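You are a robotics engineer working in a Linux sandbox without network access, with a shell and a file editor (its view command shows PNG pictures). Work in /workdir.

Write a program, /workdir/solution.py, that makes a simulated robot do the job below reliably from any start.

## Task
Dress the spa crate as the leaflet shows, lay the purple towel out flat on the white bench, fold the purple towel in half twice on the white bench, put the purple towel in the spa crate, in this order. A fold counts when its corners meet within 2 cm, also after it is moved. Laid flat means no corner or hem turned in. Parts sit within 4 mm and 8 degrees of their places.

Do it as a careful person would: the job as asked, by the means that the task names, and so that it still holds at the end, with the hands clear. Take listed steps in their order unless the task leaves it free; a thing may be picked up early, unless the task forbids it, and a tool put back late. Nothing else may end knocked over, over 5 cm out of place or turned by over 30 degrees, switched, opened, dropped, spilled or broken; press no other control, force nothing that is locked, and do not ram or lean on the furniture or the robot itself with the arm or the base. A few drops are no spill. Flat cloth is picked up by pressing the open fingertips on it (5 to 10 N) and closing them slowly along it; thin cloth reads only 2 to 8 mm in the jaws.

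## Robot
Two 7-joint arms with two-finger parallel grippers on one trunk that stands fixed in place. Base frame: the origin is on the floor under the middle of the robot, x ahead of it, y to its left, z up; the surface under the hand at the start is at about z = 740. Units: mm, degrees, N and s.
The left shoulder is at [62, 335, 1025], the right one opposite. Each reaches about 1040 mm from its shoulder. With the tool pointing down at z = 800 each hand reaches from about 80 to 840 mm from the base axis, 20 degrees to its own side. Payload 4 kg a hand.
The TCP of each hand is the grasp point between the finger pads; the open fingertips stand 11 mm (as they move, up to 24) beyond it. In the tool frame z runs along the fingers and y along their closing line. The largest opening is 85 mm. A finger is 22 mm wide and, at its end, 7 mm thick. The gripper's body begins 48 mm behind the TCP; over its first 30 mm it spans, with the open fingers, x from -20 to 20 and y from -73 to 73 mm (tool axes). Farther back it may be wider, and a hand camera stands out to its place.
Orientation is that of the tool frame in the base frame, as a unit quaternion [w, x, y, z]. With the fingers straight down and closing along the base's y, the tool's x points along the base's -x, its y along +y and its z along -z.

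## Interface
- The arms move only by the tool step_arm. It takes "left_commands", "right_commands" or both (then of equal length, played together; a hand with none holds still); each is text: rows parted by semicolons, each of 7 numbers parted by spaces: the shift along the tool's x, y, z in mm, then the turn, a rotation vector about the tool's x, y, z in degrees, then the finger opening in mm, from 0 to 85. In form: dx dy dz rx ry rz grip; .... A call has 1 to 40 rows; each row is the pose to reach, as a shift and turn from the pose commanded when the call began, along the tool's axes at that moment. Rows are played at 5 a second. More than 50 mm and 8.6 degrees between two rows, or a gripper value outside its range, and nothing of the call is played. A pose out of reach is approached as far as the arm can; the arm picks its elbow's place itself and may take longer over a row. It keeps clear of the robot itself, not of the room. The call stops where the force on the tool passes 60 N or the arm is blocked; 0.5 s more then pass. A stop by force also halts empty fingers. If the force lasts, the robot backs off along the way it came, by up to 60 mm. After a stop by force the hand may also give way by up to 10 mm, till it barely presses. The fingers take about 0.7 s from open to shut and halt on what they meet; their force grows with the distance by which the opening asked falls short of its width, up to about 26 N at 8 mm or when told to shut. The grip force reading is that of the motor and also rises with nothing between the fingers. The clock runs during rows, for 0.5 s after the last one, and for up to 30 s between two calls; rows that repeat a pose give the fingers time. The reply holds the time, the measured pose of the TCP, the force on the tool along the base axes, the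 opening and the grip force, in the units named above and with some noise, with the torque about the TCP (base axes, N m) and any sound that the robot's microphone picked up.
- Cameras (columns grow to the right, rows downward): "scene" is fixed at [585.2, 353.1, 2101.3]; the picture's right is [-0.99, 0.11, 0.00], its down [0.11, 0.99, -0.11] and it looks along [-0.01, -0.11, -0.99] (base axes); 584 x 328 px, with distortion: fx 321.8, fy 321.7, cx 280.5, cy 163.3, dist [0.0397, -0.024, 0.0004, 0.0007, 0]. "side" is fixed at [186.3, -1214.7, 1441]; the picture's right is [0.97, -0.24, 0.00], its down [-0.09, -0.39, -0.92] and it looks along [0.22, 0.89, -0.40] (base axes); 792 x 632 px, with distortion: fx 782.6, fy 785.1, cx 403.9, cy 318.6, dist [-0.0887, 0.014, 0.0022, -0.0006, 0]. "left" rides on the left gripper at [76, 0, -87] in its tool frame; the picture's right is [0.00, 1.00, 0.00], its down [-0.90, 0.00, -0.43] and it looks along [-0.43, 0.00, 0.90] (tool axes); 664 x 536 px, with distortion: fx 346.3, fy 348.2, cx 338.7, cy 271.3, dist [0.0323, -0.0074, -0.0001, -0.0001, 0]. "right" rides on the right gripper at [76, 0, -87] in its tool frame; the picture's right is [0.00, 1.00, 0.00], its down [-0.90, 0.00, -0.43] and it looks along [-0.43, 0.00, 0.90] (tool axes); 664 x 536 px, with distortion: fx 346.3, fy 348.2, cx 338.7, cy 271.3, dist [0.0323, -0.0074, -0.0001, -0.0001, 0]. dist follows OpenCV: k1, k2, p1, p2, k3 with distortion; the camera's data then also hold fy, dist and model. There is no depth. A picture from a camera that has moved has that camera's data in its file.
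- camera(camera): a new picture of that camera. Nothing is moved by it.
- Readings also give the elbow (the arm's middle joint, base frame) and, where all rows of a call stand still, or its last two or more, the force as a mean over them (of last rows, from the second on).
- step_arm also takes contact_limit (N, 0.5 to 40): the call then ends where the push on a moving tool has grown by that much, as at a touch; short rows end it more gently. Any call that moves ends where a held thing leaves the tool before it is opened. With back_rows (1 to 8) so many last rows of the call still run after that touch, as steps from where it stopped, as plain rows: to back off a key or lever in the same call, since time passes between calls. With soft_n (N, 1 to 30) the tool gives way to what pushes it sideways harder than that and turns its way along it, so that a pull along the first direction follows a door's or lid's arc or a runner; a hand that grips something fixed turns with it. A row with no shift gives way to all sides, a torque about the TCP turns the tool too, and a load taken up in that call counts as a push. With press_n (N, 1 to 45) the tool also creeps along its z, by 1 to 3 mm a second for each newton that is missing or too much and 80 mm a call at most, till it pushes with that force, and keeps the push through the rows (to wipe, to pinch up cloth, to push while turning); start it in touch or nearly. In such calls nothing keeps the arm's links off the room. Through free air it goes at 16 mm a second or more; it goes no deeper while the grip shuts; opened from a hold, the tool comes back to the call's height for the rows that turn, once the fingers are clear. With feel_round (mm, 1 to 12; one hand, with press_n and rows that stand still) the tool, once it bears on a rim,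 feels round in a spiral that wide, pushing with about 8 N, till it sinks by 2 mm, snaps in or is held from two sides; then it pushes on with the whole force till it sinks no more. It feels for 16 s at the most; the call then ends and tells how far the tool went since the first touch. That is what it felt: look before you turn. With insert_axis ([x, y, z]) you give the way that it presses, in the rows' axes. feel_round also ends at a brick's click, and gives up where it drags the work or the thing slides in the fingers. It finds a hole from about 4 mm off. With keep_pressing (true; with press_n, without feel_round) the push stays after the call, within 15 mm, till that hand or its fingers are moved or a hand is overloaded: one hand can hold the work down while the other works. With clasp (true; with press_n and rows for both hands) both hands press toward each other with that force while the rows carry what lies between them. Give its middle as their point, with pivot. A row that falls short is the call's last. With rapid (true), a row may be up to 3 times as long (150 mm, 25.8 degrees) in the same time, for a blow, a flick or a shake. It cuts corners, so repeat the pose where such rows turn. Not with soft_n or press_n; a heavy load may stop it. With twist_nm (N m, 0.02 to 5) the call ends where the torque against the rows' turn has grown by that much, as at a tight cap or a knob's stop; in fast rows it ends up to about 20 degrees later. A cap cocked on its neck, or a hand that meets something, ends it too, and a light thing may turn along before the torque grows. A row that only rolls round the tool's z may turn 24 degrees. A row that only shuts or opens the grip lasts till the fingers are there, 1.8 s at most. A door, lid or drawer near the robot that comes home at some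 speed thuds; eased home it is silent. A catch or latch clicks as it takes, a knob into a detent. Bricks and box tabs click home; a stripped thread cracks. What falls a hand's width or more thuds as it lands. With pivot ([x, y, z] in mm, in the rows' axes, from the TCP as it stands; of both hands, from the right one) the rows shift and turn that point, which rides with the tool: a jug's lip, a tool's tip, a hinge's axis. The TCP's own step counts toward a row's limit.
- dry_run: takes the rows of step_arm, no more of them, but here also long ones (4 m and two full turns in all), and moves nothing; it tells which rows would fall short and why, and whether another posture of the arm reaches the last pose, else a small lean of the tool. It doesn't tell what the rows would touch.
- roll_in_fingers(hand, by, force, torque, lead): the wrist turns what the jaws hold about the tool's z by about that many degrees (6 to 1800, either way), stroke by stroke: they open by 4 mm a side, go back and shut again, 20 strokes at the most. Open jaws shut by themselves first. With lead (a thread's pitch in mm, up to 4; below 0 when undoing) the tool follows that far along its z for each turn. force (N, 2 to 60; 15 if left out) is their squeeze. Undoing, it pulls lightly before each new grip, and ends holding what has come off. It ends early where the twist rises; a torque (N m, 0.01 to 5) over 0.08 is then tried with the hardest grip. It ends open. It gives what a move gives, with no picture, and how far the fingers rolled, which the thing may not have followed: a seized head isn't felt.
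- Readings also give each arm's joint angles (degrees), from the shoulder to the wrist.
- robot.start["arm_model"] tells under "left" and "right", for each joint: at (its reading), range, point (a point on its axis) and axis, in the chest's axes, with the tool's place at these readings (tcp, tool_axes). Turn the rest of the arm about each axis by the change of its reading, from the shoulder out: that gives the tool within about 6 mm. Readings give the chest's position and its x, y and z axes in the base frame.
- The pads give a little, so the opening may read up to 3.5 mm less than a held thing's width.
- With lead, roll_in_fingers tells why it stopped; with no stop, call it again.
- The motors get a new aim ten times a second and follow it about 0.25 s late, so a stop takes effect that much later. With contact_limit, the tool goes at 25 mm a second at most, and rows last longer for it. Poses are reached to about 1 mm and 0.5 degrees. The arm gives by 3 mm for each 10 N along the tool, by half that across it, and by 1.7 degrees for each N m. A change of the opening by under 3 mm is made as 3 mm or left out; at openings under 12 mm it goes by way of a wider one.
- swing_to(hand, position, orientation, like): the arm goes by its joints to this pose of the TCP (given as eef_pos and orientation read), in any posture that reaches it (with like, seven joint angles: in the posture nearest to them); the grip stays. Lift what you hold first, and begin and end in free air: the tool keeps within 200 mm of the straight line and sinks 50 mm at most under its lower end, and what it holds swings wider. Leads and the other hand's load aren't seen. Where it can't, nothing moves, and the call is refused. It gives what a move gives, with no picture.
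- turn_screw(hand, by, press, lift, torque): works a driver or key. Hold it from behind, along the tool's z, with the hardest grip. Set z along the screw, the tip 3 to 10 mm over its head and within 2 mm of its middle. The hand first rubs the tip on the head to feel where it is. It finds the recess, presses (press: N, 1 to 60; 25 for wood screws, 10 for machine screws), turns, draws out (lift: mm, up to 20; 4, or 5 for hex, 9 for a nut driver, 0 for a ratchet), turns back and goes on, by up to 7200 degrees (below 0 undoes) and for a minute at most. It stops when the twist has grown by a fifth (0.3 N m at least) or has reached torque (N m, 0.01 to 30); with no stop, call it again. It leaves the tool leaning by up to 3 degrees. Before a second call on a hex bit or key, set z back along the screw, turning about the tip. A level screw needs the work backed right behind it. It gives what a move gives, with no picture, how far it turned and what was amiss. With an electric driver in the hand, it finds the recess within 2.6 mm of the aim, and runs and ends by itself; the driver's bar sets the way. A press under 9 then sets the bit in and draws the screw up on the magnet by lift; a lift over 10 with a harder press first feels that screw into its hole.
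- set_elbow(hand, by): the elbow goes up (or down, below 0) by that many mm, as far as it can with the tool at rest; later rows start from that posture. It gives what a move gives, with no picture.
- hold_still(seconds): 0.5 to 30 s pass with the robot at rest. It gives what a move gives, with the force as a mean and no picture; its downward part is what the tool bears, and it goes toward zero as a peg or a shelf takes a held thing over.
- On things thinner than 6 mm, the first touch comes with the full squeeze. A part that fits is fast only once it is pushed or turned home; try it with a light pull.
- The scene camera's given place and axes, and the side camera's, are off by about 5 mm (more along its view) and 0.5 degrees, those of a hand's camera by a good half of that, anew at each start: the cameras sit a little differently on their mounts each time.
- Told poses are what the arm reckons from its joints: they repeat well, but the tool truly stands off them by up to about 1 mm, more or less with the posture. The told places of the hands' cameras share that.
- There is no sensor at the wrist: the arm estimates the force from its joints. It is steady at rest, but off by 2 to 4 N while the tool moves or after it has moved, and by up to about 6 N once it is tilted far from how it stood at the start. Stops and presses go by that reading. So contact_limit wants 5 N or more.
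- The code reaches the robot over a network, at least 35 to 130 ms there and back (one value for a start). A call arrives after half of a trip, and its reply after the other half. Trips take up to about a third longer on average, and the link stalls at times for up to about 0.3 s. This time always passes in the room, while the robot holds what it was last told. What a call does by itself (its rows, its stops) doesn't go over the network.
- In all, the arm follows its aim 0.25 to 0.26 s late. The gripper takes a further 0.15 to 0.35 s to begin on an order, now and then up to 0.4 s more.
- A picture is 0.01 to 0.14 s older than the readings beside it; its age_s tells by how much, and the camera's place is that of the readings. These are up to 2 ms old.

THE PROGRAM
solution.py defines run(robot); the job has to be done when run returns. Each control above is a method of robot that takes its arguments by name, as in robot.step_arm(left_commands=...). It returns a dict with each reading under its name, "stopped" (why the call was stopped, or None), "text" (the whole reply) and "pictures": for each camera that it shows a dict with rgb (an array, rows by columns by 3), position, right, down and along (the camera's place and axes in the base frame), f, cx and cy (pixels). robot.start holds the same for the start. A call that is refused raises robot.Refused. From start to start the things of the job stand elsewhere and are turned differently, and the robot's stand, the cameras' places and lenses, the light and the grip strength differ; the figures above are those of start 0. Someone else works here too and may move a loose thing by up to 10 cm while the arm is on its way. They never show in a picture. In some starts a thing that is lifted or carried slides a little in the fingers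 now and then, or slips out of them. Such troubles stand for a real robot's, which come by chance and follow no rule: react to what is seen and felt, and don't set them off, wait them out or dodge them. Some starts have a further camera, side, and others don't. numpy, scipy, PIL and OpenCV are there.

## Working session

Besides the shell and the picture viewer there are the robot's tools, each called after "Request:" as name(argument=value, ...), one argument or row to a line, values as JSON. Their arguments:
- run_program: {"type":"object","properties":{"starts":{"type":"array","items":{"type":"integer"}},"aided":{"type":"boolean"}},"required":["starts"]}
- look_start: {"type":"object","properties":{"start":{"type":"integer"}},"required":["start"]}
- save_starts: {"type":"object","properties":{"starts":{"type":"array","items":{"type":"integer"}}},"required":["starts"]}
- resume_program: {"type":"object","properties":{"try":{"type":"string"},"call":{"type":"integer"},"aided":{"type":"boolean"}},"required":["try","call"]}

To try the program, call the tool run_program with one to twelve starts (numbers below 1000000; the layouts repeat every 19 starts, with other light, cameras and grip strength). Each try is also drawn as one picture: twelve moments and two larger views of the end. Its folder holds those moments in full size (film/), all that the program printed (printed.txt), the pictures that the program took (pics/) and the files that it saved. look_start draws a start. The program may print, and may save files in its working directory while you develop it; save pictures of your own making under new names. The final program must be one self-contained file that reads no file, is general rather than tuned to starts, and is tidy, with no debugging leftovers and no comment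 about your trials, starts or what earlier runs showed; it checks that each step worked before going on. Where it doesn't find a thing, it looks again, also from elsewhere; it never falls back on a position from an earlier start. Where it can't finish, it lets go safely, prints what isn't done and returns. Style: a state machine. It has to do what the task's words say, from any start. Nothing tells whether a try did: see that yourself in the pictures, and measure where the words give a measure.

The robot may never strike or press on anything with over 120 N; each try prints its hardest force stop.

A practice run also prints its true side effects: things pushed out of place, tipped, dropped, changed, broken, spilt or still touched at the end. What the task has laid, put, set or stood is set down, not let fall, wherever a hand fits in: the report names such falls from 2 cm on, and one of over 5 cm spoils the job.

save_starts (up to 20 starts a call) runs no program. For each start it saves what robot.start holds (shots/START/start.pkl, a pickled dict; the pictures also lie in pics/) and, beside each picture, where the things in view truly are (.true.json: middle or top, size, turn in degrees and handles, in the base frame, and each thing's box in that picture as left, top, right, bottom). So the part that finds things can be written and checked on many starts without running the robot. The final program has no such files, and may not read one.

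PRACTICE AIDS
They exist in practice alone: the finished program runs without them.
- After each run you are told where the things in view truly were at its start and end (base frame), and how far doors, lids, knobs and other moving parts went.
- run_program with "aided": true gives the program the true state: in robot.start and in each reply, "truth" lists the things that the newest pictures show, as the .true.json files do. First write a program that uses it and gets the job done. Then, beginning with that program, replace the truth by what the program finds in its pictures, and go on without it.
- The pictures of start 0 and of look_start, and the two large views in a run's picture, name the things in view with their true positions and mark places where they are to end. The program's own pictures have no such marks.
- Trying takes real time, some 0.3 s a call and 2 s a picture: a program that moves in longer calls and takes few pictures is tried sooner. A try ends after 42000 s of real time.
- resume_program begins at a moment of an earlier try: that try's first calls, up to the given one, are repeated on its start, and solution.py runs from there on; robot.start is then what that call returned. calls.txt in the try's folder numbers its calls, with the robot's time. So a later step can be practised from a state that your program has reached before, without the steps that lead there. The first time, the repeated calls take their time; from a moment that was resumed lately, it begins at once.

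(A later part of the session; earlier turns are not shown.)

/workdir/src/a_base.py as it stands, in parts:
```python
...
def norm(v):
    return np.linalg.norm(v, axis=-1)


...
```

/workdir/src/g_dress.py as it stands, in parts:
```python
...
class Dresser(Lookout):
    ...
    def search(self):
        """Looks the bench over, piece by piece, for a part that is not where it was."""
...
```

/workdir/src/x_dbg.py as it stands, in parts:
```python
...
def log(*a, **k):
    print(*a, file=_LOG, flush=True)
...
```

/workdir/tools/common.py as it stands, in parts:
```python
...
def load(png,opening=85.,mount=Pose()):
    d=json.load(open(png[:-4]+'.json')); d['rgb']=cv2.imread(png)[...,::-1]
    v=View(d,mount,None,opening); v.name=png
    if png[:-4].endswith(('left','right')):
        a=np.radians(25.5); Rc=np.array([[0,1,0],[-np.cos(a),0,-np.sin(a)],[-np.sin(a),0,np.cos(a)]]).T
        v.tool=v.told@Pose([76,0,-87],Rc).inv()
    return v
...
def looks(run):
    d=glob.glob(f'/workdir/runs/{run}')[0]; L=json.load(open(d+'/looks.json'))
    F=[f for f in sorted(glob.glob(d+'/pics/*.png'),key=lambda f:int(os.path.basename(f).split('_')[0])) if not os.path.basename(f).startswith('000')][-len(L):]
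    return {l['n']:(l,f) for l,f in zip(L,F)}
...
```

Request:
run_program(
  starts=[1,2,3,5,6,8,9,10,12,14,17,18],
  aided=true,
)

```text
start 1: the program ran to its end; ended at 774 s after 340 calls; force stops 0; side effects: guest towel is still touched; picture: runs/021_start1/film.png
truly, at the start (base frame, mm): spa crate middle [498.0, 94.0, 758.0], turned 95.0 degrees; citrus lotion bottle middle [818.0, -87.0, 795.0], turned 10.0 degrees; bath salts jar middle [661.0, -314.0, 774.0], turned -65.0 degrees; guest soap middle [423.0, -134.0, 779.0], turned 36.0 degrees; red votive candle middle [723.0, -12.0, 765.0], turned 146.0 degrees; yellow clip bow middle [450.0, -218.0, 761.0], turned -7.0 degrees; purple towel middle [600.0, 444.0, 760.0], its own corners [[485.0, 409.0, 745.0], [581.0, 363.0, 746.0], [748.0, 367.0, 748.0], [516.0, 456.0, 783.0]], 28% lying open; white bench top [588.0, 190.0, 740.0], turned -90.0 degrees; spa crate top [496.0, 124.0, 745.0], turned 95.0 degrees; tulle frill middle [339.0, -638.0, 971.0]; tulle frill middle [337.0, -670.0, 975.0]; lilac gift bag back handle middle [545.0, -727.0, 1002.0], turned -91.0 degrees; lilac gift bag front handle middle [510.0, -736.0, 997.0], turned -89.0 degrees; fern gift bag back handle middle [317.0, -650.0, 1009.0], turned -90.0 degrees; peony gift bag back handle middle [472.0, -755.0, 1022.0], turned -92.0 degrees; bottle cap middle [442.0, -730.0, 914.0], turned -80.0 degrees
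truly, at the end (base frame, mm): spa crate middle [498.0, 94.0, 758.0], turned 95.0 degrees; citrus lotion bottle middle [818.0, -87.0, 795.0], turned 10.0 degrees; bath salts jar middle [661.0, -314.0, 774.0], turned -65.0 degrees; guest soap middle [423.0, -134.0, 779.0], turned 36.0 degrees; red votive candle middle [723.0, -12.0, 765.0], turned 146.0 degrees; yellow clip bow middle [450.0, -218.0, 761.0], turned -7.0 degrees; purple towel middle [537.0, 381.0, 1325.0], its own corners [[484.0, 359.0, 1247.0], [508.0, 370.0, 1221.0], [518.0, 387.0, 1214.0], [505.0, 386.0, 1204.0]], 11% lying open; white bench top [588.0, 190.0, 740.0], turned -90.0 degrees; spa crate top [496.0, 124.0, 745.0], turned 95.0 degrees; spa crate leaflet middle [881.0, 249.0, 873.0], turned -89.0 degrees

start 2: the program ran to its end; ended at 768 s after 290 calls; force stops 0; side effects: none; picture: runs/021_start2/film.png
truly, at the start (base frame, mm): spa crate middle [526.0, 110.0, 758.0], turned -108.0 degrees; citrus lotion bottle middle [685.0, -315.0, 795.0], turned 58.0 degrees; bath salts jar middle [511.0, -144.0, 782.0], turned -65.0 degrees; guest soap middle [517.0, -242.0, 782.0], turned -43.0 degrees; red votive candle middle [696.0, -249.0, 765.0], turned -167.0 degrees; yellow clip bow middle [385.0, -219.0, 757.0], turned 78.0 degrees; purple towel middle [615.0, 377.0, 761.0], its own corners [[516.0, 322.0, 746.0], [622.0, 302.0, 744.0], [748.0, 299.0, 747.0], [550.0, 383.0, 792.0]], 28% lying open; white bench top [588.0, 190.0, 740.0], turned -90.0 degrees; spa crate top [517.0, 81.0, 745.0], turned -108.0 degrees; spa goods board middle [522.0, -184.0, 753.0], turned -89.0 degrees; spa crate leaflet middle [852.0, 277.0, 873.0], turned -89.0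 degrees
truly, at the end (base frame, mm): spa crate middle [526.0, 110.0, 758.0], turned -108.0 degrees; citrus lotion bottle middle [685.0, -315.0, 795.0], turned 58.0 degrees; bath salts jar middle [511.0, -144.0, 782.0], turned -65.0 degrees; guest soap middle [517.0, -242.0, 782.0], turned -43.0 degrees; red votive candle middle [696.0, -249.0, 765.0], turned -167.0 degrees; yellow clip bow middle [385.0, -219.0, 757.0], turned 78.0 degrees; purple towel middle [393.0, 530.0, 743.0], its own corners [[254.0, 733.0, 750.0], [530.0, 740.0, 743.0], [529.0, 323.0, 743.0], [255.0, 325.0, 750.0]], 100% lying open; white bench top [588.0, 190.0, 740.0], turned -90.0 degrees; spa crate top [517.0, 81.0, 745.0], turned -108.0 degrees

start 3: the program ran to its end; ended at 765 s after 330 calls; force stops 0; side effects: guest towel is still touched; picture: runs/021_start3/film.png
truly, at the start (base frame, mm): spa crate middle [651.0, 79.0, 758.0], turned 90.0 degrees; citrus lotion bottle middle [755.0, -160.0, 795.0], turned 143.0 degrees; bath salts jar middle [494.0, -299.0, 763.0], turned 7.0 degrees; guest soap middle [390.0, 45.0, 774.0], turned -88.0 degrees; red votive candle middle [713.0, -283.0, 765.0], turned 96.0 degrees; yellow clip bow middle [446.0, -121.0, 761.0], turned -153.0 degrees; purple towel middle [633.0, 405.0, 759.0], its own corners [[519.0, 386.0, 745.0], [604.0, 336.0, 744.0], [734.0, 266.0, 743.0], [549.0, 428.0, 800.0]], 29% lying open; white bench top [588.0, 190.0, 740.0], turned -90.0 degrees; spa crate top [651.0, 109.0, 745.0], turned 90.0 degrees; spa goods board middle [492.0, -172.0, 753.0], turned -80.0 degrees
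truly, at the end (base frame, mm): spa crate middle [651.0, 79.0, 758.0], turned 90.0 degrees; citrus lotion bottle middle [755.0, -160.0, 795.0], turned 143.0 degrees; bath salts jar middle [494.0, -299.0, 763.0], turned 7.0 degrees; guest soap middle [390.0, 45.0, 774.0], turned -88.0 degrees; red votive candle middle [713.0, -283.0, 765.0], turned 96.0 degrees; yellow clip bow middle [446.0, -121.0, 761.0], turned -153.0 degrees; purple towel middle [529.0, 395.0, 1192.0], its own corners [[544.0, 378.0, 980.0], [558.0, 422.0, 991.0], [511.0, 355.0, 1282.0], [468.0, 356.0, 1277.0]], 11% lying open; white bench top [588.0, 190.0, 740.0], turned -90.0 degrees; spa crate top [651.0, 109.0, 745.0], turned 90.0 degrees; tulle frill middle [339.0, -638.0, 971.0]; fern gift bag back handle middle [317.0, -650.0, 1009.0], turned -90.0 degrees; fern gift bag front handle middle [271.0, -655.0, 1003.0], turned -88.0 degrees; bottle cap middle [294.0, -616.0, 914.0], turned -83.0 degrees; tulle frill middle [338.0, -669.0, 975.0]; fern gift bow middle [253.0, -659.0, 986.0], turned -88.0 degrees; clear cap middle [300.0, -691.0, 934.0], turned -85.0 degrees

start 5: the program ran to its end; ended at 764 s after 300 calls; force stops 0; side effects: none; picture: runs/021_start5/film.png
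truly, at the start (base frame, mm): spa crate middle [538.0, 99.0, 758.0], turned -170.0 degrees; citrus lotion bottle middle [817.0, -119.0, 795.0], turned -86.0 degrees; bath salts jar middle [507.0, -303.0, 774.0], turned -117.0 degrees; guest soap middle [748.0, -211.0, 753.0], turned 119.0 degrees; red votive candle middle [599.0, -242.0, 773.0], turned 50.0 degrees; yellow clip bow middle [410.0, -170.0, 753.0], turned -28.0 degrees; purple towel middle [524.0, 422.0, 761.0], its own corners [[434.0, 364.0, 745.0], [543.0, 347.0, 746.0], [653.0, 344.0, 746.0], [454.0, 388.0, 809.0]], 27% lying open; white bench top [588.0, 190.0, 740.0], turned -90.0 degrees; spa crate top [508.0, 94.0, 745.0], turned -170.0 degrees; spa goods board middle [574.0, -174.0, 753.0], turned -90.0 degrees; spa crate leaflet middle [842.0, 230.0, 873.0], turned -88.0 degrees
truly, at the end (base frame, mm): spa crate middle [538.0, 99.0, 758.0], turned -170.0 degrees; citrus lotion bottle middle [817.0, -119.0, 795.0], turned -86.0 degrees; bath salts jar middle [507.0, -303.0, 774.0], turned -117.0 degrees; guest soap middle [748.0, -211.0, 753.0], turned 119.0 degrees; red votive candle middle [599.0, -242.0, 773.0], turned 50.0 degrees; yellow clip bow middle [410.0, -170.0, 753.0], turned -28.0 degrees; purple towel middle [441.0, 509.0, 743.0], its own corners [[313.0, 720.0, 752.0], [589.0, 710.0, 743.0], [561.0, 291.0, 743.0], [289.0, 315.0, 747.0]], 99% lying open; white bench top [588.0, 190.0, 740.0], turned -90.0 degrees; spa crate top [508.0, 94.0, 745.0], turned -170.0 degrees

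start 6: the program ran to its end; ended at 769 s after 303 calls; force stops 0; side effects: none; picture: runs/021_start6/film.png
truly, at the start (base frame, mm): spa crate middle [567.0, 72.0, 758.0], turned 86.0 degrees; citrus lotion bottle middle [577.0, -231.0, 803.0], turned 145.0 degrees; bath salts jar middle [707.0, -215.0, 782.0], turned -74.0 degrees; guest soap middle [717.0, -339.0, 774.0], turned 52.0 degrees; red votive candle middle [496.0, -279.0, 765.0], turned -77.0 degrees; yellow clip bow middle [828.0, -115.0, 753.0], turned 54.0 degrees; purple towel middle [601.0, 453.0, 761.0], its own corners [[499.0, 402.0, 745.0], [607.0, 373.0, 747.0], [726.0, 360.0, 747.0], [523.0, 429.0, 789.0]], 28% lying open; white bench top [588.0, 190.0, 740.0], turned -90.0 degrees; spa crate top [570.0, 102.0, 745.0], turned 86.0 degrees; tulle frill middle [339.0, -638.0, 971.0]; tulle frill middle [338.0, -669.0, 975.0]; fern gift bag back handle middle [317.0, -650.0, 1009.0], turned -90.0 degrees; lilac gift bag back handle middle [545.0, -727.0, 1002.0], turned -91.0 degrees; peony gift bag back handle middle [472.0, -755.0, 1022.0], turned -92.0 degrees; lilac gift bag front handle middle [510.0, -736.0, 997.0], turned -89.0 degrees; lilac gift bow middle [492.0, -754.0, 1000.0], turned -89.0 degrees
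truly, at the end (base frame, mm): spa crate middle [567.0, 72.0, 758.0], turned 86.0 degrees; citrus lotion bottle middle [577.0, -231.0, 803.0], turned 145.0 degrees; bath salts jar middle [707.0, -215.0, 782.0], turned -74.0 degrees; guest soap middle [717.0, -339.0, 774.0], turned 52.0 degrees; red votive candle middle [496.0, -279.0, 765.0], turned -77.0 degrees; yellow clip bow middle [828.0, -115.0, 753.0], turned 54.0 degrees; purple towel middle [524.0, 502.0, 752.0], its own corners [[587.0, 604.0, 755.0], [576.0, 595.0, 762.0], [585.0, 608.0, 743.0], [589.0, 607.0, 750.0]], 26% lying open; white bench top [588.0, 190.0, 740.0], turned -90.0 degrees; spa crate top [570.0, 102.0, 745.0], turned 86.0 degrees; tulle frill middle [339.0, -638.0, 971.0]; fern gift bag back handle middle [317.0, -650.0, 1009.0], turned -90.0 degrees; fern gift bag front handle middle [271.0, -655.0, 1003.0], turned -88.0 degrees; bottle cap middle [294.0, -616.0, 914.0], turned -83.0 degrees; tulle frill middle [338.0, -669.0, 975.0]; fern gift bow middle [253.0, -659.0, 986.0], turned -88.0 degrees; lilac gift bag back handle middle [545.0, -727.0, 1002.0], turned -91.0 degrees

start 8: the program ran to its end; ended at 841 s after 358 calls; force stops 0; side effects: guest towel is still touched; picture: runs/021_start8/film.png
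truly, at the start (base frame, mm): spa crate middle [499.0, 97.0, 758.0], turned -168.0 degrees; citrus lotion bottle middle [772.0, -220.0, 795.0], turned -117.0 degrees; bath salts jar middle [371.0, -160.0, 774.0], turned -128.0 degrees; guest soap middle [643.0, -95.0, 774.0], turned -12.0 degrees; red votive candle middle [587.0, -321.0, 760.0], turned -7.0 degrees; yellow clip bow middle [669.0, -173.0, 761.0], turned 85.0 degrees; purple towel middle [621.0, 445.0, 760.0], its own corners [[511.0, 452.0, 743.0], [581.0, 376.0, 747.0], [682.0, 303.0, 743.0], [550.0, 483.0, 803.0]], 26% lying open; white bench top [588.0, 190.0, 740.0], turned -90.0 degrees; spa crate top [469.0, 91.0, 745.0], turned -168.0 degrees; tulle frill middle [339.0, -638.0, 971.0]; lilac gift bag back handle middle [545.0, -727.0, 1002.0], turned -91.0 degrees; lilac gift bag front handle middle [510.0, -736.0, 997.0], turned -89.0 degrees; tulle frill middle [337.0, -670.0, 975.0]; fern gift bag back handle middle [317.0, -650.0, 1009.0], turned -90.0 degrees; peony gift bag back handle middle [472.0, -755.0, 1022.0], turned -92.0 degrees; lilac gift bow middle [492.0, -754.0, 1000.0], turned -89.0 degrees
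truly, at the end (base frame, mm): spa crate middle [499.0, 97.0, 758.0], turned -168.0 degrees; citrus lotion bottle middle [772.0, -220.0, 795.0], turned -117.0 degrees; bath salts jar middle [371.0, -160.0, 774.0], turned -128.0 degrees; guest soap middle [643.0, -95.0, 774.0], turned -12.0 degrees; red votive candle middle [587.0, -321.0, 760.0], turned -7.0 degrees; yellow clip bow middle [669.0, -173.0, 761.0], turned 85.0 degrees; purple towel middle [524.0, 380.0, 1183.0], its own corners [[615.0, 345.0, 1284.0], [532.0, 406.0, 1316.0], [472.0, 349.0, 986.0], [563.0, 415.0, 960.0]], 13% lying open; white bench top [588.0, 190.0, 740.0], turned -90.0 degrees; spa crate top [469.0, 90.0, 745.0], turned -168.0 degrees; spa crate leaflet middle [852.0, 106.0, 873.0], turned -93.0 degrees

start 9: the program ran to its end; ended at 767 s after 327 calls; force stops 0; side effects: none; picture: runs/021_start9/film.png
truly, at the start (base frame, mm): spa crate middle [583.0, 104.0, 758.0], turned -162.0 degrees; citrus lotion bottle middle [582.0, -335.0, 795.0], turned 45.0 degrees; bath salts jar middle [307.0, -133.0, 774.0], turned 136.0 degrees; guest soap middle [487.0, -143.0, 782.0], turned 59.0 degrees; red votive candle middle [796.0, -135.0, 765.0], turned 148.0 degrees; yellow clip bow middle [658.0, -160.0, 761.0], turned -77.0 degrees; purple towel middle [612.0, 439.0, 762.0], its own corners [[518.0, 379.0, 745.0], [625.0, 362.0, 745.0], [746.0, 364.0, 743.0], [544.0, 397.0, 800.0]], 26% lying open; white bench top [588.0, 190.0, 740.0], turned -90.0 degrees; spa crate top [554.0, 95.0, 745.0], turned -162.0 degrees; spa goods board middle [588.0, -163.0, 753.0], turned -91.0 degrees
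truly, at the end (base frame, mm): spa crate middle [583.0, 104.0, 758.0], turned -162.0 degrees; citrus lotion bottle middle [582.0, -335.0, 795.0], turned 45.0 degrees; bath salts jar middle [307.0, -133.0, 774.0], turned 136.0 degrees; guest soap middle [487.0, -143.0, 782.0], turned 59.0 degrees; red votive candle middle [796.0, -135.0, 765.0], turned 148.0 degrees; yellow clip bow middle [658.0, -160.0, 761.0], turned -77.0 degrees; purple towel middle [333.0, 452.0, 751.0], its own corners [[260.0, 252.0, 752.0], [257.0, 257.0, 743.0], [424.0, 610.0, 743.0], [421.0, 585.0, 743.0]], 37% lying open; white bench top [588.0, 190.0, 740.0], turned -90.0 degrees; spa crate top [554.0, 95.0, 745.0], turned -162.0 degrees; tulle frill middle [339.0, -638.0, 971.0]; fern gift bag back handle middle [317.0, -650.0, 1009.0], turned -90.0 degrees; fern gift bag front handle middle [271.0, -655.0, 1003.0], turned -88.0 degrees; tulle frill middle [337.0, -670.0, 975.0]; fern gift bow middle [253.0, -659.0, 986.0], turned -88.0 degrees; lilac gift bag back handle middle [545.0, -727.0, 1002.0], turned -91.0 degrees; peony gift bag back handle middle [472.0, -755.0, 1022.0], turned -92.0 degrees

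start 10: the program ran to its end; ended at 237 s after 98 calls; force stops 0; side effects: none; picture: runs/021_start10/film.png
truly, at the start (base frame, mm): spa crate middle [634.0, 65.0, 758.0], turned 102.0 degrees; citrus lotion bottle middle [414.0, -167.0, 795.0], turned 102.0 degrees; bath salts jar middle [584.0, -155.0, 782.0], turned -16.0 degrees; guest soap middle [489.0, -275.0, 774.0], turned 145.0 degrees; red votive candle middle [805.0, -183.0, 765.0], turned 175.0 degrees; yellow clip bow middle [671.0, -267.0, 758.0], turned 91.0 degrees; purple towel middle [620.0, 432.0, 762.0], its own corners [[528.0, 359.0, 746.0], [640.0, 362.0, 745.0], [761.0, 372.0, 746.0], [538.0, 406.0, 779.0]], 28% lying open; white bench top [588.0, 190.0, 740.0], turned -90.0 degrees; spa crate top [627.0, 95.0, 745.0], turned 102.0 degrees; tulle frill middle [339.0, -638.0, 971.0]; tulle frill middle [338.0, -669.0, 975.0]; lilac gift bag front handle middle [510.0, -736.0, 997.0], turned -89.0 degrees; lilac gift bag back handle middle [545.0, -727.0, 1002.0], turned -91.0 degrees; fern gift bag back handle middle [317.0, -650.0, 1009.0], turned -90.0 degrees; peony gift bag back handle middle [472.0, -755.0, 1022.0], turned -92.0 degrees; lilac gift bow middle [492.0, -754.0, 1000.0], turned -89.0 degrees
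truly, at the end (base frame, mm): spa crate middle [634.0, 65.0, 758.0], turned 102.0 degrees; citrus lotion bottle middle [414.0, -167.0, 795.0], turned 102.0 degrees; bath salts jar middle [584.0, -155.0, 782.0], turned -16.0 degrees; guest soap middle [489.0, -275.0, 774.0], turned 145.0 degrees; red votive candle middle [805.0, -183.0, 765.0], turned 175.0 degrees; yellow clip bow middle [671.0, -267.0, 758.0], turned 91.0 degrees; purple towel middle [429.0, 469.0, 743.0], its own corners [[538.0, 245.0, 743.0], [263.0, 279.0, 746.0], [310.0, 690.0, 743.0], [585.0, 659.0, 746.0]], 100% lying open; white bench top [588.0, 190.0, 740.0], turned -90.0 degrees; spa crate top [627.0, 95.0, 745.0], turned 102.0 degrees; tulle frill middle [339.0, -638.0, 971.0]; fern gift bag back handle middle [317.0, -650.0, 1009.0], turned -90.0 degrees; fern gift bag front handle middle [271.0, -655.0, 1003.0], turned -88.0 degrees; bottle cap middle [294.0, -616.0, 914.0], turned -83.0 degrees; tulle frill middle [338.0, -669.0, 975.0]; fern gift bow middle [253.0, -659.0, 986.0], turned -88.0 degrees; lilac gift bag back handle middle [545.0, -727.0, 1002.0], turned -91.0 degrees

start 12: the program ran to its end; ended at 766 s after 351 calls; force stops 0; side effects: guest towel is still touched; picture: runs/021_start12/film.png
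truly, at the start (base frame, mm): spa crate middle [474.0, 116.0, 758.0], turned 59.0 degrees; citrus lotion bottle middle [769.0, -174.0, 795.0], turned 90.0 degrees; bath salts jar middle [677.0, -153.0, 763.0], turned 117.0 degrees; guest soap middle [593.0, -124.0, 782.0], turned 52.0 degrees; red votive candle middle [479.0, -295.0, 769.0], turned -53.0 degrees; yellow clip bow middle [382.0, -235.0, 758.0], turned 96.0 degrees; purple towel middle [629.0, 426.0, 762.0], its own corners [[527.0, 391.0, 743.0], [626.0, 349.0, 743.0], [750.0, 329.0, 748.0], [553.0, 424.0, 796.0]], 27% lying open; white bench top [588.0, 190.0, 740.0], turned -90.0 degrees; spa crate top [490.0, 142.0, 745.0], turned 59.0 degrees; tulle frill middle [339.0, -638.0, 971.0]; lilac gift bag back handle middle [545.0, -727.0, 1002.0], turned -91.0 degrees; tulle frill middle [337.0, -670.0, 975.0]; lilac gift bag front handle middle [510.0, -736.0, 997.0], turned -89.0 degrees; fern gift bag back handle middle [317.0, -650.0, 1009.0], turned -90.0 degrees; peony gift bag back handle middle [472.0, -755.0, 1022.0], turned -92.0 degrees; lilac gift bow middle [492.0, -754.0, 1000.0], turned -89.0 degrees
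truly, at the end (base frame, mm): spa crate middle [472.0, 111.0, 758.0], turned 60.0 degrees; citrus lotion bottle middle [769.0, -174.0, 795.0], turned 90.0 degrees; bath salts jar middle [677.0, -153.0, 763.0], turned 117.0 degrees; guest soap middle [593.0, -124.0, 782.0], turned 52.0 degrees; red votive candle middle [479.0, -295.0, 769.0], turned -53.0 degrees; yellow clip bow middle [382.0, -235.0, 758.0], turned 96.0 degrees; purple towel middle [411.0, 446.0, 771.0], its own corners [[405.0, 528.0, 758.0], [455.0, 510.0, 757.0], [400.0, 504.0, 785.0], [379.0, 512.0, 758.0]], 19% lying open; white bench top [588.0, 190.0, 740.0], turned -90.0 degrees; spa crate top [487.0, 137.0, 745.0], turned 60.0 degrees; tulle frill middle [339.0, -638.0, 971.0]; fern gift bag back handle middle [317.0, -650.0, 1009.0], turned -90.0 degrees; fern gift bag front handle middle [271.0, -655.0, 1003.0], turned -88.0 degrees; bottle cap middle [294.0, -616.0, 914.0], turned -83.0 degrees; tulle frill middle [337.0, -670.0, 975.0]; fern gift bow middle [253.0, -659.0, 986.0], turned -88.0 degrees; lilac gift bag back handle middle [545.0, -727.0, 1002.0], turned -91.0 degrees

start 14: the program ran to its end; ended at 776 s after 308 calls; force stops 0; side effects: guest towel is still touched; picture: runs/021_start14/film.png
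truly, at the start (base frame, mm): spa crate middle [576.0, 109.0, 758.0], turned -113.0 degrees; citrus lotion bottle middle [344.0, -47.0, 795.0], turned 90.0 degrees; bath salts jar middle [626.0, -197.0, 782.0], turned -70.0 degrees; guest soap middle [528.0, -132.0, 782.0], turned 77.0 degrees; red votive candle middle [829.0, -180.0, 765.0], turned -45.0 degrees; yellow clip bow middle [418.0, -224.0, 753.0], turned 14.0 degrees; purple towel middle [558.0, 421.0, 761.0], its own corners [[448.0, 383.0, 745.0], [545.0, 341.0, 745.0], [692.0, 325.0, 743.0], [469.0, 436.0, 799.0]], 27% lying open; white bench top [588.0, 190.0, 740.0], turned -90.0 degrees; spa crate top [564.0, 81.0, 745.0], turned -113.0 degrees; spa goods board middle [583.0, -180.0, 753.0], turned -90.0 degrees
truly, at the end (base frame, mm): spa crate middle [576.0, 109.0, 758.0], turned -113.0 degrees; citrus lotion bottle middle [344.0, -47.0, 795.0], turned 90.0 degrees; bath salts jar middle [626.0, -197.0, 782.0], turned -70.0 degrees; guest soap middle [528.0, -132.0, 782.0], turned 77.0 degrees; red votive candle middle [829.0, -180.0, 765.0], turned -45.0 degrees; yellow clip bow middle [418.0, -224.0, 753.0], turned 14.0 degrees; purple towel middle [537.0, 394.0, 1325.0], its own corners [[626.0, 422.0, 1259.0], [627.0, 411.0, 1233.0], [636.0, 426.0, 1327.0], [610.0, 423.0, 1263.0]], 10% lying open; white bench top [588.0, 190.0, 740.0], turned -90.0 degrees; spa crate top [564.0, 81.0, 745.0], turned -113.0 degrees; spa crate leaflet middle [880.0, 131.0, 873.0], turned -95.0 degrees

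start 17: the program ran to its end; ended at 781 s after 302 calls; force stops 0; side effects: none; picture: runs/021_start17/film.png
truly, at the start (base frame, mm): spa crate middle [592.0, 72.0, 758.0], turned 89.0 degrees; citrus lotion bottle middle [807.0, -184.0, 795.0], turned 47.0 degrees; bath salts jar middle [726.0, -138.0, 774.0], turned -45.0 degrees; guest soap middle [579.0, -128.0, 782.0], turned 123.0 degrees; red votive candle middle [706.0, -337.0, 765.0], turned 149.0 degrees; yellow clip bow middle [377.0, -81.0, 758.0], turned 6.0 degrees; purple towel middle [591.0, 449.0, 761.0], its own corners [[490.0, 392.0, 745.0], [599.0, 368.0, 745.0], [707.0, 364.0, 747.0], [517.0, 434.0, 781.0]], 28% lying open; white bench top [588.0, 190.0, 740.0], turned -90.0 degrees; spa crate top [593.0, 102.0, 745.0], turned 89.0 degrees; spa goods board middle [498.0, -165.0, 753.0], turned -98.0 degrees
truly, at the end (base frame, mm): spa crate middle [592.0, 72.0, 758.0], turned 89.0 degrees; citrus lotion bottle middle [807.0, -184.0, 795.0], turned 47.0 degrees; bath salts jar middle [726.0, -138.0, 774.0], turned -45.0 degrees; guest soap middle [579.0, -128.0, 782.0], turned 123.0 degrees; red votive candle middle [706.0, -337.0, 765.0], turned 149.0 degrees; yellow clip bow middle [377.0, -81.0, 758.0], turned 6.0 degrees; purple towel middle [387.0, 480.0, 748.0], its own corners [[542.0, 303.0, 743.0], [363.0, 292.0, 754.0], [300.0, 680.0, 743.0], [361.0, 509.0, 743.0]], 61% lying open; white bench top [588.0, 190.0, 740.0], turned -90.0 degrees; spa crate top [593.0, 102.0, 745.0], turned 89.0 degrees

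start 18: the program ran to its end; ended at 768 s after 320 calls; force stops 0; side effects: none; picture: runs/021_start18/film.png
truly, at the start (base frame, mm): spa crate middle [646.0, 136.0, 758.0], turned 0.0 degrees; citrus lotion bottle middle [642.0, -56.0, 760.0], turned 116.0 degrees; bath salts jar middle [809.0, -111.0, 774.0], turned 173.0 degrees; guest soap middle [548.0, -180.0, 782.0], turned 20.0 degrees; red votive candle middle [705.0, -73.0, 765.0], turned -69.0 degrees; yellow clip bow middle [350.0, -134.0, 758.0], turned -124.0 degrees; purple towel middle [592.0, 451.0, 761.0], its own corners [[486.0, 412.0, 745.0], [587.0, 375.0, 744.0], [684.0, 346.0, 746.0], [519.0, 468.0, 790.0]], 26% lying open; white bench top [588.0, 190.0, 740.0], turned -90.0 degrees; spa crate top [676.0, 136.0, 745.0], turned 0.0 degrees; spa goods board middle [477.0, -121.0, 753.0], turned -83.0 degrees
truly, at the end (base frame, mm): spa crate middle [646.0, 136.0, 758.0], turned 0.0 degrees; citrus lotion bottle middle [642.0, -56.0, 760.0], turned 116.0 degrees; bath salts jar middle [809.0, -111.0, 774.0], turned 173.0 degrees; guest soap middle [548.0, -180.0, 782.0], turned 20.0 degrees; red votive candle middle [705.0, -73.0, 765.0], turned -69.0 degrees; yellow clip bow middle [350.0, -134.0, 758.0], turned -124.0 degrees; purple towel middle [451.0, 559.0, 752.0], its own corners [[513.0, 658.0, 753.0], [512.0, 646.0, 764.0], [508.0, 675.0, 743.0], [503.0, 668.0, 749.0]], 27% lying open; white bench top [588.0, 190.0, 740.0], turned -90.0 degrees; spa crate top [676.0, 136.0, 745.0], turned 0.0 degrees; tulle frill middle [339.0, -638.0, 971.0]; fern gift bag back handle middle [317.0, -650.0, 1009.0], turned -90.0 degrees; fern gift bag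 front handle middle [271.0, -655.0, 1003.0], turned -88.0 degrees; bottle cap middle [294.0, -616.0, 914.0], turned -83.0 degrees; tulle frill middle [337.0, -670.0, 975.0]; fern gift bow middle [253.0, -659.0, 986.0], turned -88.0 degrees; shower gel bottle middle [294.0, -616.0, 837.0], turned -83.0 degrees
```

```bash
cd /workdir; cat > tools/lf <<'EOF'
#!/usr/bin/env python3
"""lf run starts... : one line of steps, and the fold results"""
import sys,re
for s in sys.argv[2:]:
    out='== %s '%s; prev=''
    for l in open('/workdir/runs/%s_start%s/log.txt'%(sys.argv[1],s)):
        l=l.strip(); m=re.search(r'see #(\d+) a(\S+) box \[(.*?)\] (.*)',l)
        if m:
            r=re.sub(r' +',' ',m.group(4).replace('.',''))
            out+=(' %s%s #%s [%s]'%('' , r, m.group(1), m.group(3).replace('.',''))) if r[:4] in('STRI','PACK') else ' %.2f'%float(m.group(2))
        elif re.match(r'(hang|spread|fetch|fold_lengthwise|fold_across|stow|check_job|turn_to_towel) #',l):
            w=l.split()[0]; prev=w; out+={'hang':' H','spread':' S','fetch':'\n  F','fold_lengthwise':' @%s\n  1:'%re.search(r't=(\d+)',l).group(1),'fold_across':'\n  2:','stow':'\n  3:','check_job':' OK','turn_to_towel':' t%s'%re.search(r't=(\d+)',l).group(1)}[w]
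        elif l.startswith('pinch') and prev in('fold_lengthwise','fold_across','stow'): out+=' '+' '.join(re.findall(r'lean (\S+ m\S+?)\'',l))+' '+l[l.rindex('['):]
        elif l.startswith('release') and prev in('fold_across','stow'): out+='>'+re.search(r'\]\), ([\d.]+),',l).group(1)
        elif l.startswith('LOST'): out+=' LOST(%s)'%','.join(re.findall(r'in (\w+)',l))
        elif l.startswith('TUNE'): out+=' {%s}'%l[5:]
        elif 'leant' in l: out+=' LEANT'
        elif 'blocked' in l: out+=' BLOCKED'
        elif re.match(r'\w*(Error|GiveUp)',l): out+=' '+l[:90]
    print(out)
EOF
chmod +x tools/lf; tools/lf 021 1 2 3 5 6 8 9 10 12 14 17 18
```

```text
== 1  {0 58} 0.27 H 0.51 S 0.98 S 1.02 @246
  1: -5/0 m-9 10/0 m-4 [6.4, 3.2] STRIP far +14,-10 near -15,-1 z [ 5 3 12 3] #116 [143 423]
  2: 0/28 m-0 [8.8]>8.0 PACK 40 +22,-11 +9,+15 +33,-17 z [ 5 6 8 14] #128 [154 228]
  3: -5/22 m-4 [12.8]>10.9 STRIP far +165,+99 near -28,-32 z [15 8 9 21] #149 [191 216] {7 46}
  F LOST(catch) 0.23 H LOST(catch) 0.27 H 0.73 S 1.01 @600
  1: -5/0 m-13 10/0 m-4 [7.2, 4.5] STRIP far -11,+5 near +4,-9 z [ 9 13 19 4] #273 [144 428]
  2: 0/28 m-1 [8.8]>8.0 PACK 15 -10,+4 +6,+4 +3,-5 z [ 6 11 10 19] #286 [147 222]
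  3: 0/22 m-3 [16.8]>13.1 PACK 28 -18,+7 +3,+5 +5,-9 z [10 14 15 21] #307 [147 222] {0 46}
  F LOST(catch)
== 2  {7 58} 0.27 H 0.52 S LOST(spread,pinch,pinch) 0.50 S LOST(spread,pinch,pinch) 0.50 S LOST(spread,pinch,pinch) 0.50 S LOST(spread,pinch,pinch) 0.50 S LOST(spread,pinch,pinch) 0.50 S LEANT LOST(spread,pinch,pinch) 0.50 S LOST(spread,pinch,pinch) 0.50 S LOST(spread,pinch,pinch) 0.50 S LOST(spread,pinch,pinch) 0.50 S LOST(spread,pinch,pinch) 0.50 S LOST(spread,pinch,pinch) 0.50 S LOST(spread,pinch,pinch) 0.50 S LOST(spread,pinch,pinch) 0.50 S LOST(spread,pinch,pinch) 0.50 S LOST(spread,pinch,pinch) 0.50 S LOST(spread,pinch,pinch) 0.50 S 0.97 S
== 3  {0 46} 0.28 H 0.65 S 0.83 S 1.00 @263
  1: -5/0 m-2 0/0 m-2 [4.8, 4.8] STRIP far -1,+2 near +20,-13 z [ 4 20 12 3] #121 [144 432]
  2: 0/28 m-5 [7.7]>7.2 PACK 26 +2,+2 -6,-3 -22,-7 z [ 3 13 17 23] #133 [150 215]
  3: 0/28 m-4 [15.2]>13.1 PACK 23 +2,+14 -5,+19 -13,+19 z [18 20 24 29] #155 [150 211] {7 58}
  F LOST(catch) 0.21 H 0.60 S 1.01 @566
  1: 0/0 m-3 0/0 m-2 [7.7, 4.8] STRIP far -14,-3 near +2,-15 z [ 3 9 25 5] #249 [144 433]
  2: 0/28 m-4 [8.3]>7.7 PACK 19 -14,-3 +5,-5 -1,-10 z [ 3 9 7 16] #261 [148 218]
  3: 0/22 m-5 [14.7]>12.5 PACK 23 -15,+6 +6,-4 +6,-4 z [ 8 14 11 18] #283 [148 214] {0 58}
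  F LOST(catch) 0.23 H
== 5  {7 46} 0.28 H 0.59 S 0.94 S 1.01 @254
  1: 0/0 m-4 10/0 m-5 [4.8, 4.3] STRIP far -1,+5 near +8,-12 z [ 6 16 18 3] #107 [143 433]
  2: 0/28 m-0 [7.6]>6.9 PACK 15 +0,+5 +2,-4 -6,-9 z [ 3 9 16 22] #119 [146 217]
  3: 0/16 m-6 [14.4]>12.7 PACK 25 -2,+8 -3,+14 -17,+18 z [11 13 16 25] #140 [156 205] {0 46}
  F LOST(catch) 0.23 H LOST(hold_up,check_hold) 0.24 H 0.74 S H 0.61 H 0.62 S 0.98 S
== 6  {0 58} 0.27 H 0.63 S 0.92 S 1.01 @244
  1: 0/0 m-2 0/0 m-2 [6.3, 3.3] STRIP far +13,-7 near -9,+2 z [3 3 9 3] #104 [145 428]
  2: 0/28 m-14 [8.2]>7.9 PACK 40 +15,-6 +17,+0 +30,-27 z [ 3 4 11 16] #117 [154 222]
  3: 0/28 m-2 [13.2]>11.2 PACK 56 +19,-17 +16,-7 +37,-41 z [ 8 12 18 20] #138 [157 225] {7 46}
  F LOST(catch) 0.24 H 0.30 H 0.56 S 0.74 S 0.95 S 0.99 @712
  1: -5/0 m-2 0/0 m-2 [5.0, 4.3] STRIP far +3,-1 near +9,-3 z [ 3 17 15 3] #295 [142 431]
  2: 0/28 m-15 [6.9]>6.9
== 8  {7 58} 0.26 H 0.60 S 0.98 @204
  1: 0/0 m-7 5/0 m-3 [4.4, 4.0] STRIP far -2,+6 near +10,-13 z [ 6 17 8 3] #90 [143 428]
  2: 0/28 m-0 [7.9]>7.3 PACK 24 +1,+6 -4,+10 -7,-14 z [ 4 11 17 24] #102 [141 226]
  3: 0/22 m-5 [14.1]>12.8 PACK 23 -7,+11 -2,+4 -14,-11 z [ 8 15 22 31] #123 [148 223] {0 58}
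  F LOST(catch) 0.20 H 0.63 S 0.98 S 1.02 @534
  1: 0/0 m-3 5/0 m-4 [6.4, 4.8] STRIP far +12,-3 near -4,-1 z [ 4 3 11 3] #238 [143 426]
  2: 0/28 m-0 [8.4]>7.9 PACK 26 +16,-4 +13,-3 +19,-18 z [ 4 3 15 20] #250 [148 215]
  3: 0/22 m-4 [14.3]>12.3 PACK 37 +28,-23 +17,-8 +23,-22 z [ 9 8 15 25] #271 [150 218] {7 46}
  F LOST(catch) 0.26 H LOST(catch)
== 9  {0 46} 0.25 H 0.67 S 1.01 @198
  1: 0/0 m-4 10/0 m-5 [6.0, 3.6] STRIP far +21,-17 near +3,-3 z [7 3 9 3] #90 [151 432]
  2: 0/28 m-0 [8.0]>7.2 PACK 30 +25,-16 +20,+8 +22,-9 z [ 4 3 11 24] #103 [150 221]
  3: 5/22 m-6 [12.0]>9.2 PACK 140 +40,+101 +35,+136 +28,+122 z [ 8 8 8 21] #124 [170 202] {7 58}
  F LOST(catch) 0.28 H 0.67 S 1.02 @509
  1: 0/0 m-3 10/0 m-5 [6.0, 4.4] STRIP far -13,-3 near +9,-11 z [ 4 10 16 7] #228 [144 435]
  2: 0/28 m-0 [7.2]>7.2 PACK 14 -13,-2 -2,+2 -11,-8 z [ 3 9 11 21] #240 [144 220]
  3: 0/16 m-6 [12.4]>11.6 PACK 17 -6,-16 +4,-5 -5,-15 z [ 8 14 14 25] #261 [147 209] {0 58}
  F LOST(catch) 0.25 H 0.37
== 10  {7 46} 0.27 H 0.61 S 0.97 S
== 12  {0 58} 0.26 H 0.60 S 0.87 S 1.01 @235
  1: -5/0 m-10 10/0 m-4 [5.0, 4.0] STRIP far +4,-10 near -9,-2 z [ 3 19 24 4] #106 [144 430]
  2: -20/28 m-123 [10.6]>9.2 PACK 29 +6,-10 -3,-4 +6,-29 z [ 3 13 21 24] #118 [146 228]
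  3: 0/22 m-3 [12.5]>11.6 PACK 51 +19,-11 +24,-11 +37,-34 z [ 8 10 29 33] #139 [162 219] {7 46}
  F LOST(catch) 0.22 H 0.79 S 1.01 @518
  1: -5/0 m-8 5/0 m-4 [4.3, 6.3] STRIP far -8,-5 near -17,-1 z [ 3 9 11 3] #233 [148 426]
  2: -20/28 m-128 [8.2]>7.6 PACK 31 -8,-4 -16,-1 +7,-22 z [ 3 9 20 18] #245 [152 222]
  3: 0/22 m-3 [14.5]>12.5 PACK 38 -6,-4 -6,-10 +19,-33 z [ 8 14 20 19] #266 [158 221] {0 46}
  F LOST(catch) 0.19 H LOST(hold_up,check_hold) 0.21 H LOST(catch) 0.20 H
== 14  {7 58} 0.27 H LOST(lay_out,lay,carry,check_hold) 0.38 H 0.70 S 1.02 @337
  1: -5/0 m-7 10/0 m-5 [7.8, 5.9] STRIP far -11,-3 near -10,-5 z [ 3 13 11 8] #123 [146 429]
  2: 0/28 m-4 [9.6]>8.7 PACK 28 -12,-3 -8,-1 +8,-24 z [ 3 12 18 20] #135 [151 223]
  3: -10/16 m-7 [15.5]>13.3 PACK 47 +24,-3 +26,+4 +46,-12 z [ 8 16 20 40] #154 [155 212] {0 58}
  F LOST(catch) 0.24 H 0.62 S 1.01 @619
  1: -5/0 m-7 10/0 m-5 [4.3, 3.1] STRIP far -7,-8 near -16,+1 z [ 3 9 11 6] #246 [149 429]
  2: -25/28 m-20 [11.5]>11.2 PACK 37 -7,-8 -27,+12 +1,-12 z [ 3 9 18 17] #258 [154 226]
  3: 0/16 m-6 [16.7]>12.7 PACK 38 +4,-21 -18,-2 +11,-27 z [ 8 14 20 19] #278 [151 220] {7 46}
  F LOST(catch)
== 17  {0 46} 0.26 H 0.54 S 0.56 S 1.01 @236
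  1: 0/0 m-2 0/0 m-2 [3.2, 3.2] STRIP far +15,-11 near -8,-1 z [ 6 3 10 3] #108 [147 428]
  2: 0/28 m-3 [8.3]>7.6 PACK 26 +20,-11 +13,+14 +24,-9 z [ 5 4 7 20] #121 [150 223]
  3: 0/22 m-5 [12.2]>10.8 PACK 50 +31,-36 +22,-4 +40,-30 z [ 8 9 10 19] #142 [156 221] {7 58}
  F 0.30 H 0.45 S 0.55 S 0.57 S 0.56 H 0.49 S
== 18  {7 46} 0.26 H LOST(hold_up,check_hold) 0.24 H 0.45 H 0.69 S 1.02 @287
  1: -5/0 m-15 5/0 m-3 [3.2, 4.5] STRIP far +0,+0 near -8,-6 z [ 7 13 13 6] #131 [144 428]
  2: -5/28 m-1 [12.2]>12.2 PACK 24 -1,+0 -5,-13 +6,-23 z [ 6 12 16 21] #143 [151 220]
  3: 0/16 m-6 [14.1]>13.1 PACK 27 +2,+2 -6,-11 +8,-25 z [13 20 33 40] #163 [159 215] {0 46}
  F LOST(catch) 0.18 H 0.41 H 0.55 S 0.53 S 1.00 @695
  1: -5/0 m-17 5/0 m-3 [3.5, 4.8] STRIP far -5,-8 near +2,+4 z [ 3 9 22 3] #303 [142 432]
  2: -5/28 m-2 [6.7]>5.1 PACK 29 -5,-7 +4,-17 +2,-29 z [ 3 9 13 24] #316 [149 221]
```

```bash
cd /workdir; cat > work/f1.py <<'EOF'
import json,re,sys,numpy as np
np.set_printoptions(suppress=True,precision=0,linewidth=200)
run=sys.argv[1]
for s in sys.argv[2:]:
    L=json.load(open(f'runs/{run}_start{s}/looks.json')); T=open(f'runs/{run}_start{s}/log.txt').read().splitlines()
    K=lambda n:np.array([l for l in L if l['n']<=n][-1]['truth']['purple towel']['own_corners'])
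    sh='?'
    for i,l in enumerate(T):
        if l.startswith('TUNE'): sh=l[5:]
        if l.startswith('fold_lengthwise'):
            n0=int(re.search(r'#(\d+)',l).group(1)); nx=[t for t in T[i:] if ' see #' in t]
            if not nx or 'STRIP' not in nx[0]: continue
            n1=int(re.search(r'#(\d+)',nx[0]).group(1)); a,b=K(n0),K(n1)
            near=np.argsort(a[:,0])[:2]; far=np.argsort(a[:,0])[2:]; near=near[np.argsort(-a[near,1])]; far=far[np.argsort(-a[far,1])]
            y=a[far[0]]-a[far[1]]; y[2]=0; y/=np.linalg.norm(y); x=np.cross(y,[0,0,1]); R=np.array([x,y])
            op=[t for t in T[i:] if t.strip().startswith('pinch')][0]; rel=[t for t in T[i:] if t.strip().startswith('release')][0]
            f=lambda v:'%+3.0f,%+3.0f'%tuple(R@v)
            print('%2s'%s,sh,'bottom moved L',f(b[far[0]]-a[far[0]]),'R',f(b[far[1]]-a[far[1]]),'| top-target L',f(b[near[0]]-a[far[0]]),'R',f(b[near[1]]-a[far[1]]),'| z0',a[near,2]-740,'z1',b[near,2]-740,'hem %.0f>%.0f far %.0f'%(np.linalg.norm(a[near[0]]-a[near[1]]),np.linalg.norm(b[near[0]]-b[near[1]]),np.linalg.norm(a[far[0]]-a[far[1]])),op[op.rindex('['):],re.findall(r'\]\), ([\d.]+),',rel))
EOF
python3 work/f1.py 021 1 3 5 6 8 9 12 14 17 18 | sort -k2,2 -s; python3 work/f1.py 018 2 7 12 15 16 17
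```

```text
 1 0 58 bottom moved L  -9, -1 R  -0, +1 | top-target L  +4,-12 R -15, +2 | z0 [ 9. 14.] z1 [ 3. 12.] hem 410>404 far 417 [6.4, 3.2] ['4.8', '2.9']
 3 0 46 bottom moved L  -2, -0 R  -3, -0 | top-target L  -3, +2 R +16,+14 | z0 [3. 5.] z1 [20. 12.] hem 407>404 far 416 [4.8, 4.8] ['4.8', '4.5']
 6 0 58 bottom moved L  -3, -3 R  +2, +4 | top-target L +10,-10 R  -7, +2 | z0 [11. 12.] z1 [3. 9.] hem 410>406 far 418 [6.3, 3.3] ['5.0', '2.6']
 8 0 58 bottom moved L -10, +1 R  -3, +4 | top-target L  +2, -3 R  -7, +5 | z0 [13. 11.] z1 [ 3. 11.] hem 409>410 far 418 [6.4, 4.8] ['4.4', '3.5']
 9 0 46 bottom moved L +29, -6 R -16, -0 | top-target L +47,-26 R -13, +3 | z0 [11. 15.] z1 [3. 9.] hem 407>392 far 416 [6.0, 3.6] ['2.8', '3.2']
12 0 58 bottom moved L  -1, +1 R  +1, +0 | top-target L  +2, -9 R  -8, +2 | z0 [3. 5.] z1 [19. 24.] hem 411>406 far 416 [5.0, 4.0] ['5.0', '3.6']
14 0 58 bottom moved L  -7, +2 R  +1, +2 | top-target L -14, -6 R -15, +1 | z0 [13. 14.] z1 [ 9. 11.] hem 406>408 far 415 [4.3, 3.1] ['4.0', '2.8']
17 0 46 bottom moved L  +4, +1 R  +0, +0 | top-target L +19,-11 R  -8, +1 | z0 [10. 13.] z1 [ 3. 10.] hem 410>401 far 412 [3.2, 3.2] ['3.2', '2.9']
18 0 46 bottom moved L  -5, -0 R  -0, +1 | top-target L -10, -8 R  +2, -3 | z0 [14.  3.] z1 [ 9. 22.] hem 407>414 far 419 [3.5, 4.8] ['2.9', '4.8']
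 1 7 46 bottom moved L  -2, +2 R  +1, +1 | top-target L -13, +6 R  +4,+10 | z0 [13.  5.] z1 [13. 19.] hem 408>411 far 415 [7.2, 4.5] ['2.9', '4.5']
 3 7 58 bottom moved L  -1, +0 R  -3, -2 | top-target L -15, -3 R  -2,+13 | z0 [12.  3.] z1 [ 9. 25.] hem 414>402 far 417 [7.7, 4.8] ['4.5', '4.8']
 5 7 46 bottom moved L  -1, +1 R  -7, +1 | top-target L  -2, +6 R  +1,+13 | z0 [4. 5.] z1 [16. 18.] hem 414>403 far 410 [4.8, 4.3] ['4.8', '4.1']
 6 7 46 bottom moved L  +1, +1 R  +2, +1 | top-target L  +4, +0 R +11, +4 | z0 [3. 3.] z1 [17. 15.] hem 400>413 far 417 [5.0, 4.3] ['4.3', '4.3']
 8 7 58 bottom moved L  +2, -1 R  -3, +1 | top-target L  -0, +5 R  +7,+14 | z0 [3. 8.] z1 [17.  8.] hem 404>408 far 417 [4.4, 4.0] ['4.4', '4.0']
 9 7 58 bottom moved L  -1, -2 R  -3, -1 | top-target L -14, -5 R  +6,+10 | z0 [9. 5.] z1 [10. 16.] hem 410>402 far 416 [6.0, 4.4] ['4.0', '4.4']
12 7 46 bottom moved L  -7, +2 R  +2, +2 | top-target L -16, -3 R -16, +3 | z0 [12. 13.] z1 [ 9. 11.] hem 412>412 far 418 [4.3, 6.3] ['4.0', '4.3']
14 7 58 bottom moved L  -1, -1 R  -3, +0 | top-target L -12, -4 R -13, +5 | z0 [9. 9.] z1 [13. 11.] hem 412>409 far 418 [7.8, 5.9] ['4.7', '4.7']
18 7 46 bottom moved L  -5, +2 R  -4, +0 | top-target L  -5, +2 R -12, +6 | z0 [ 9. 10.] z1 [13. 13.] hem 413>411 far 415 [3.2, 4.5] ['2.9', '3.8']
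```

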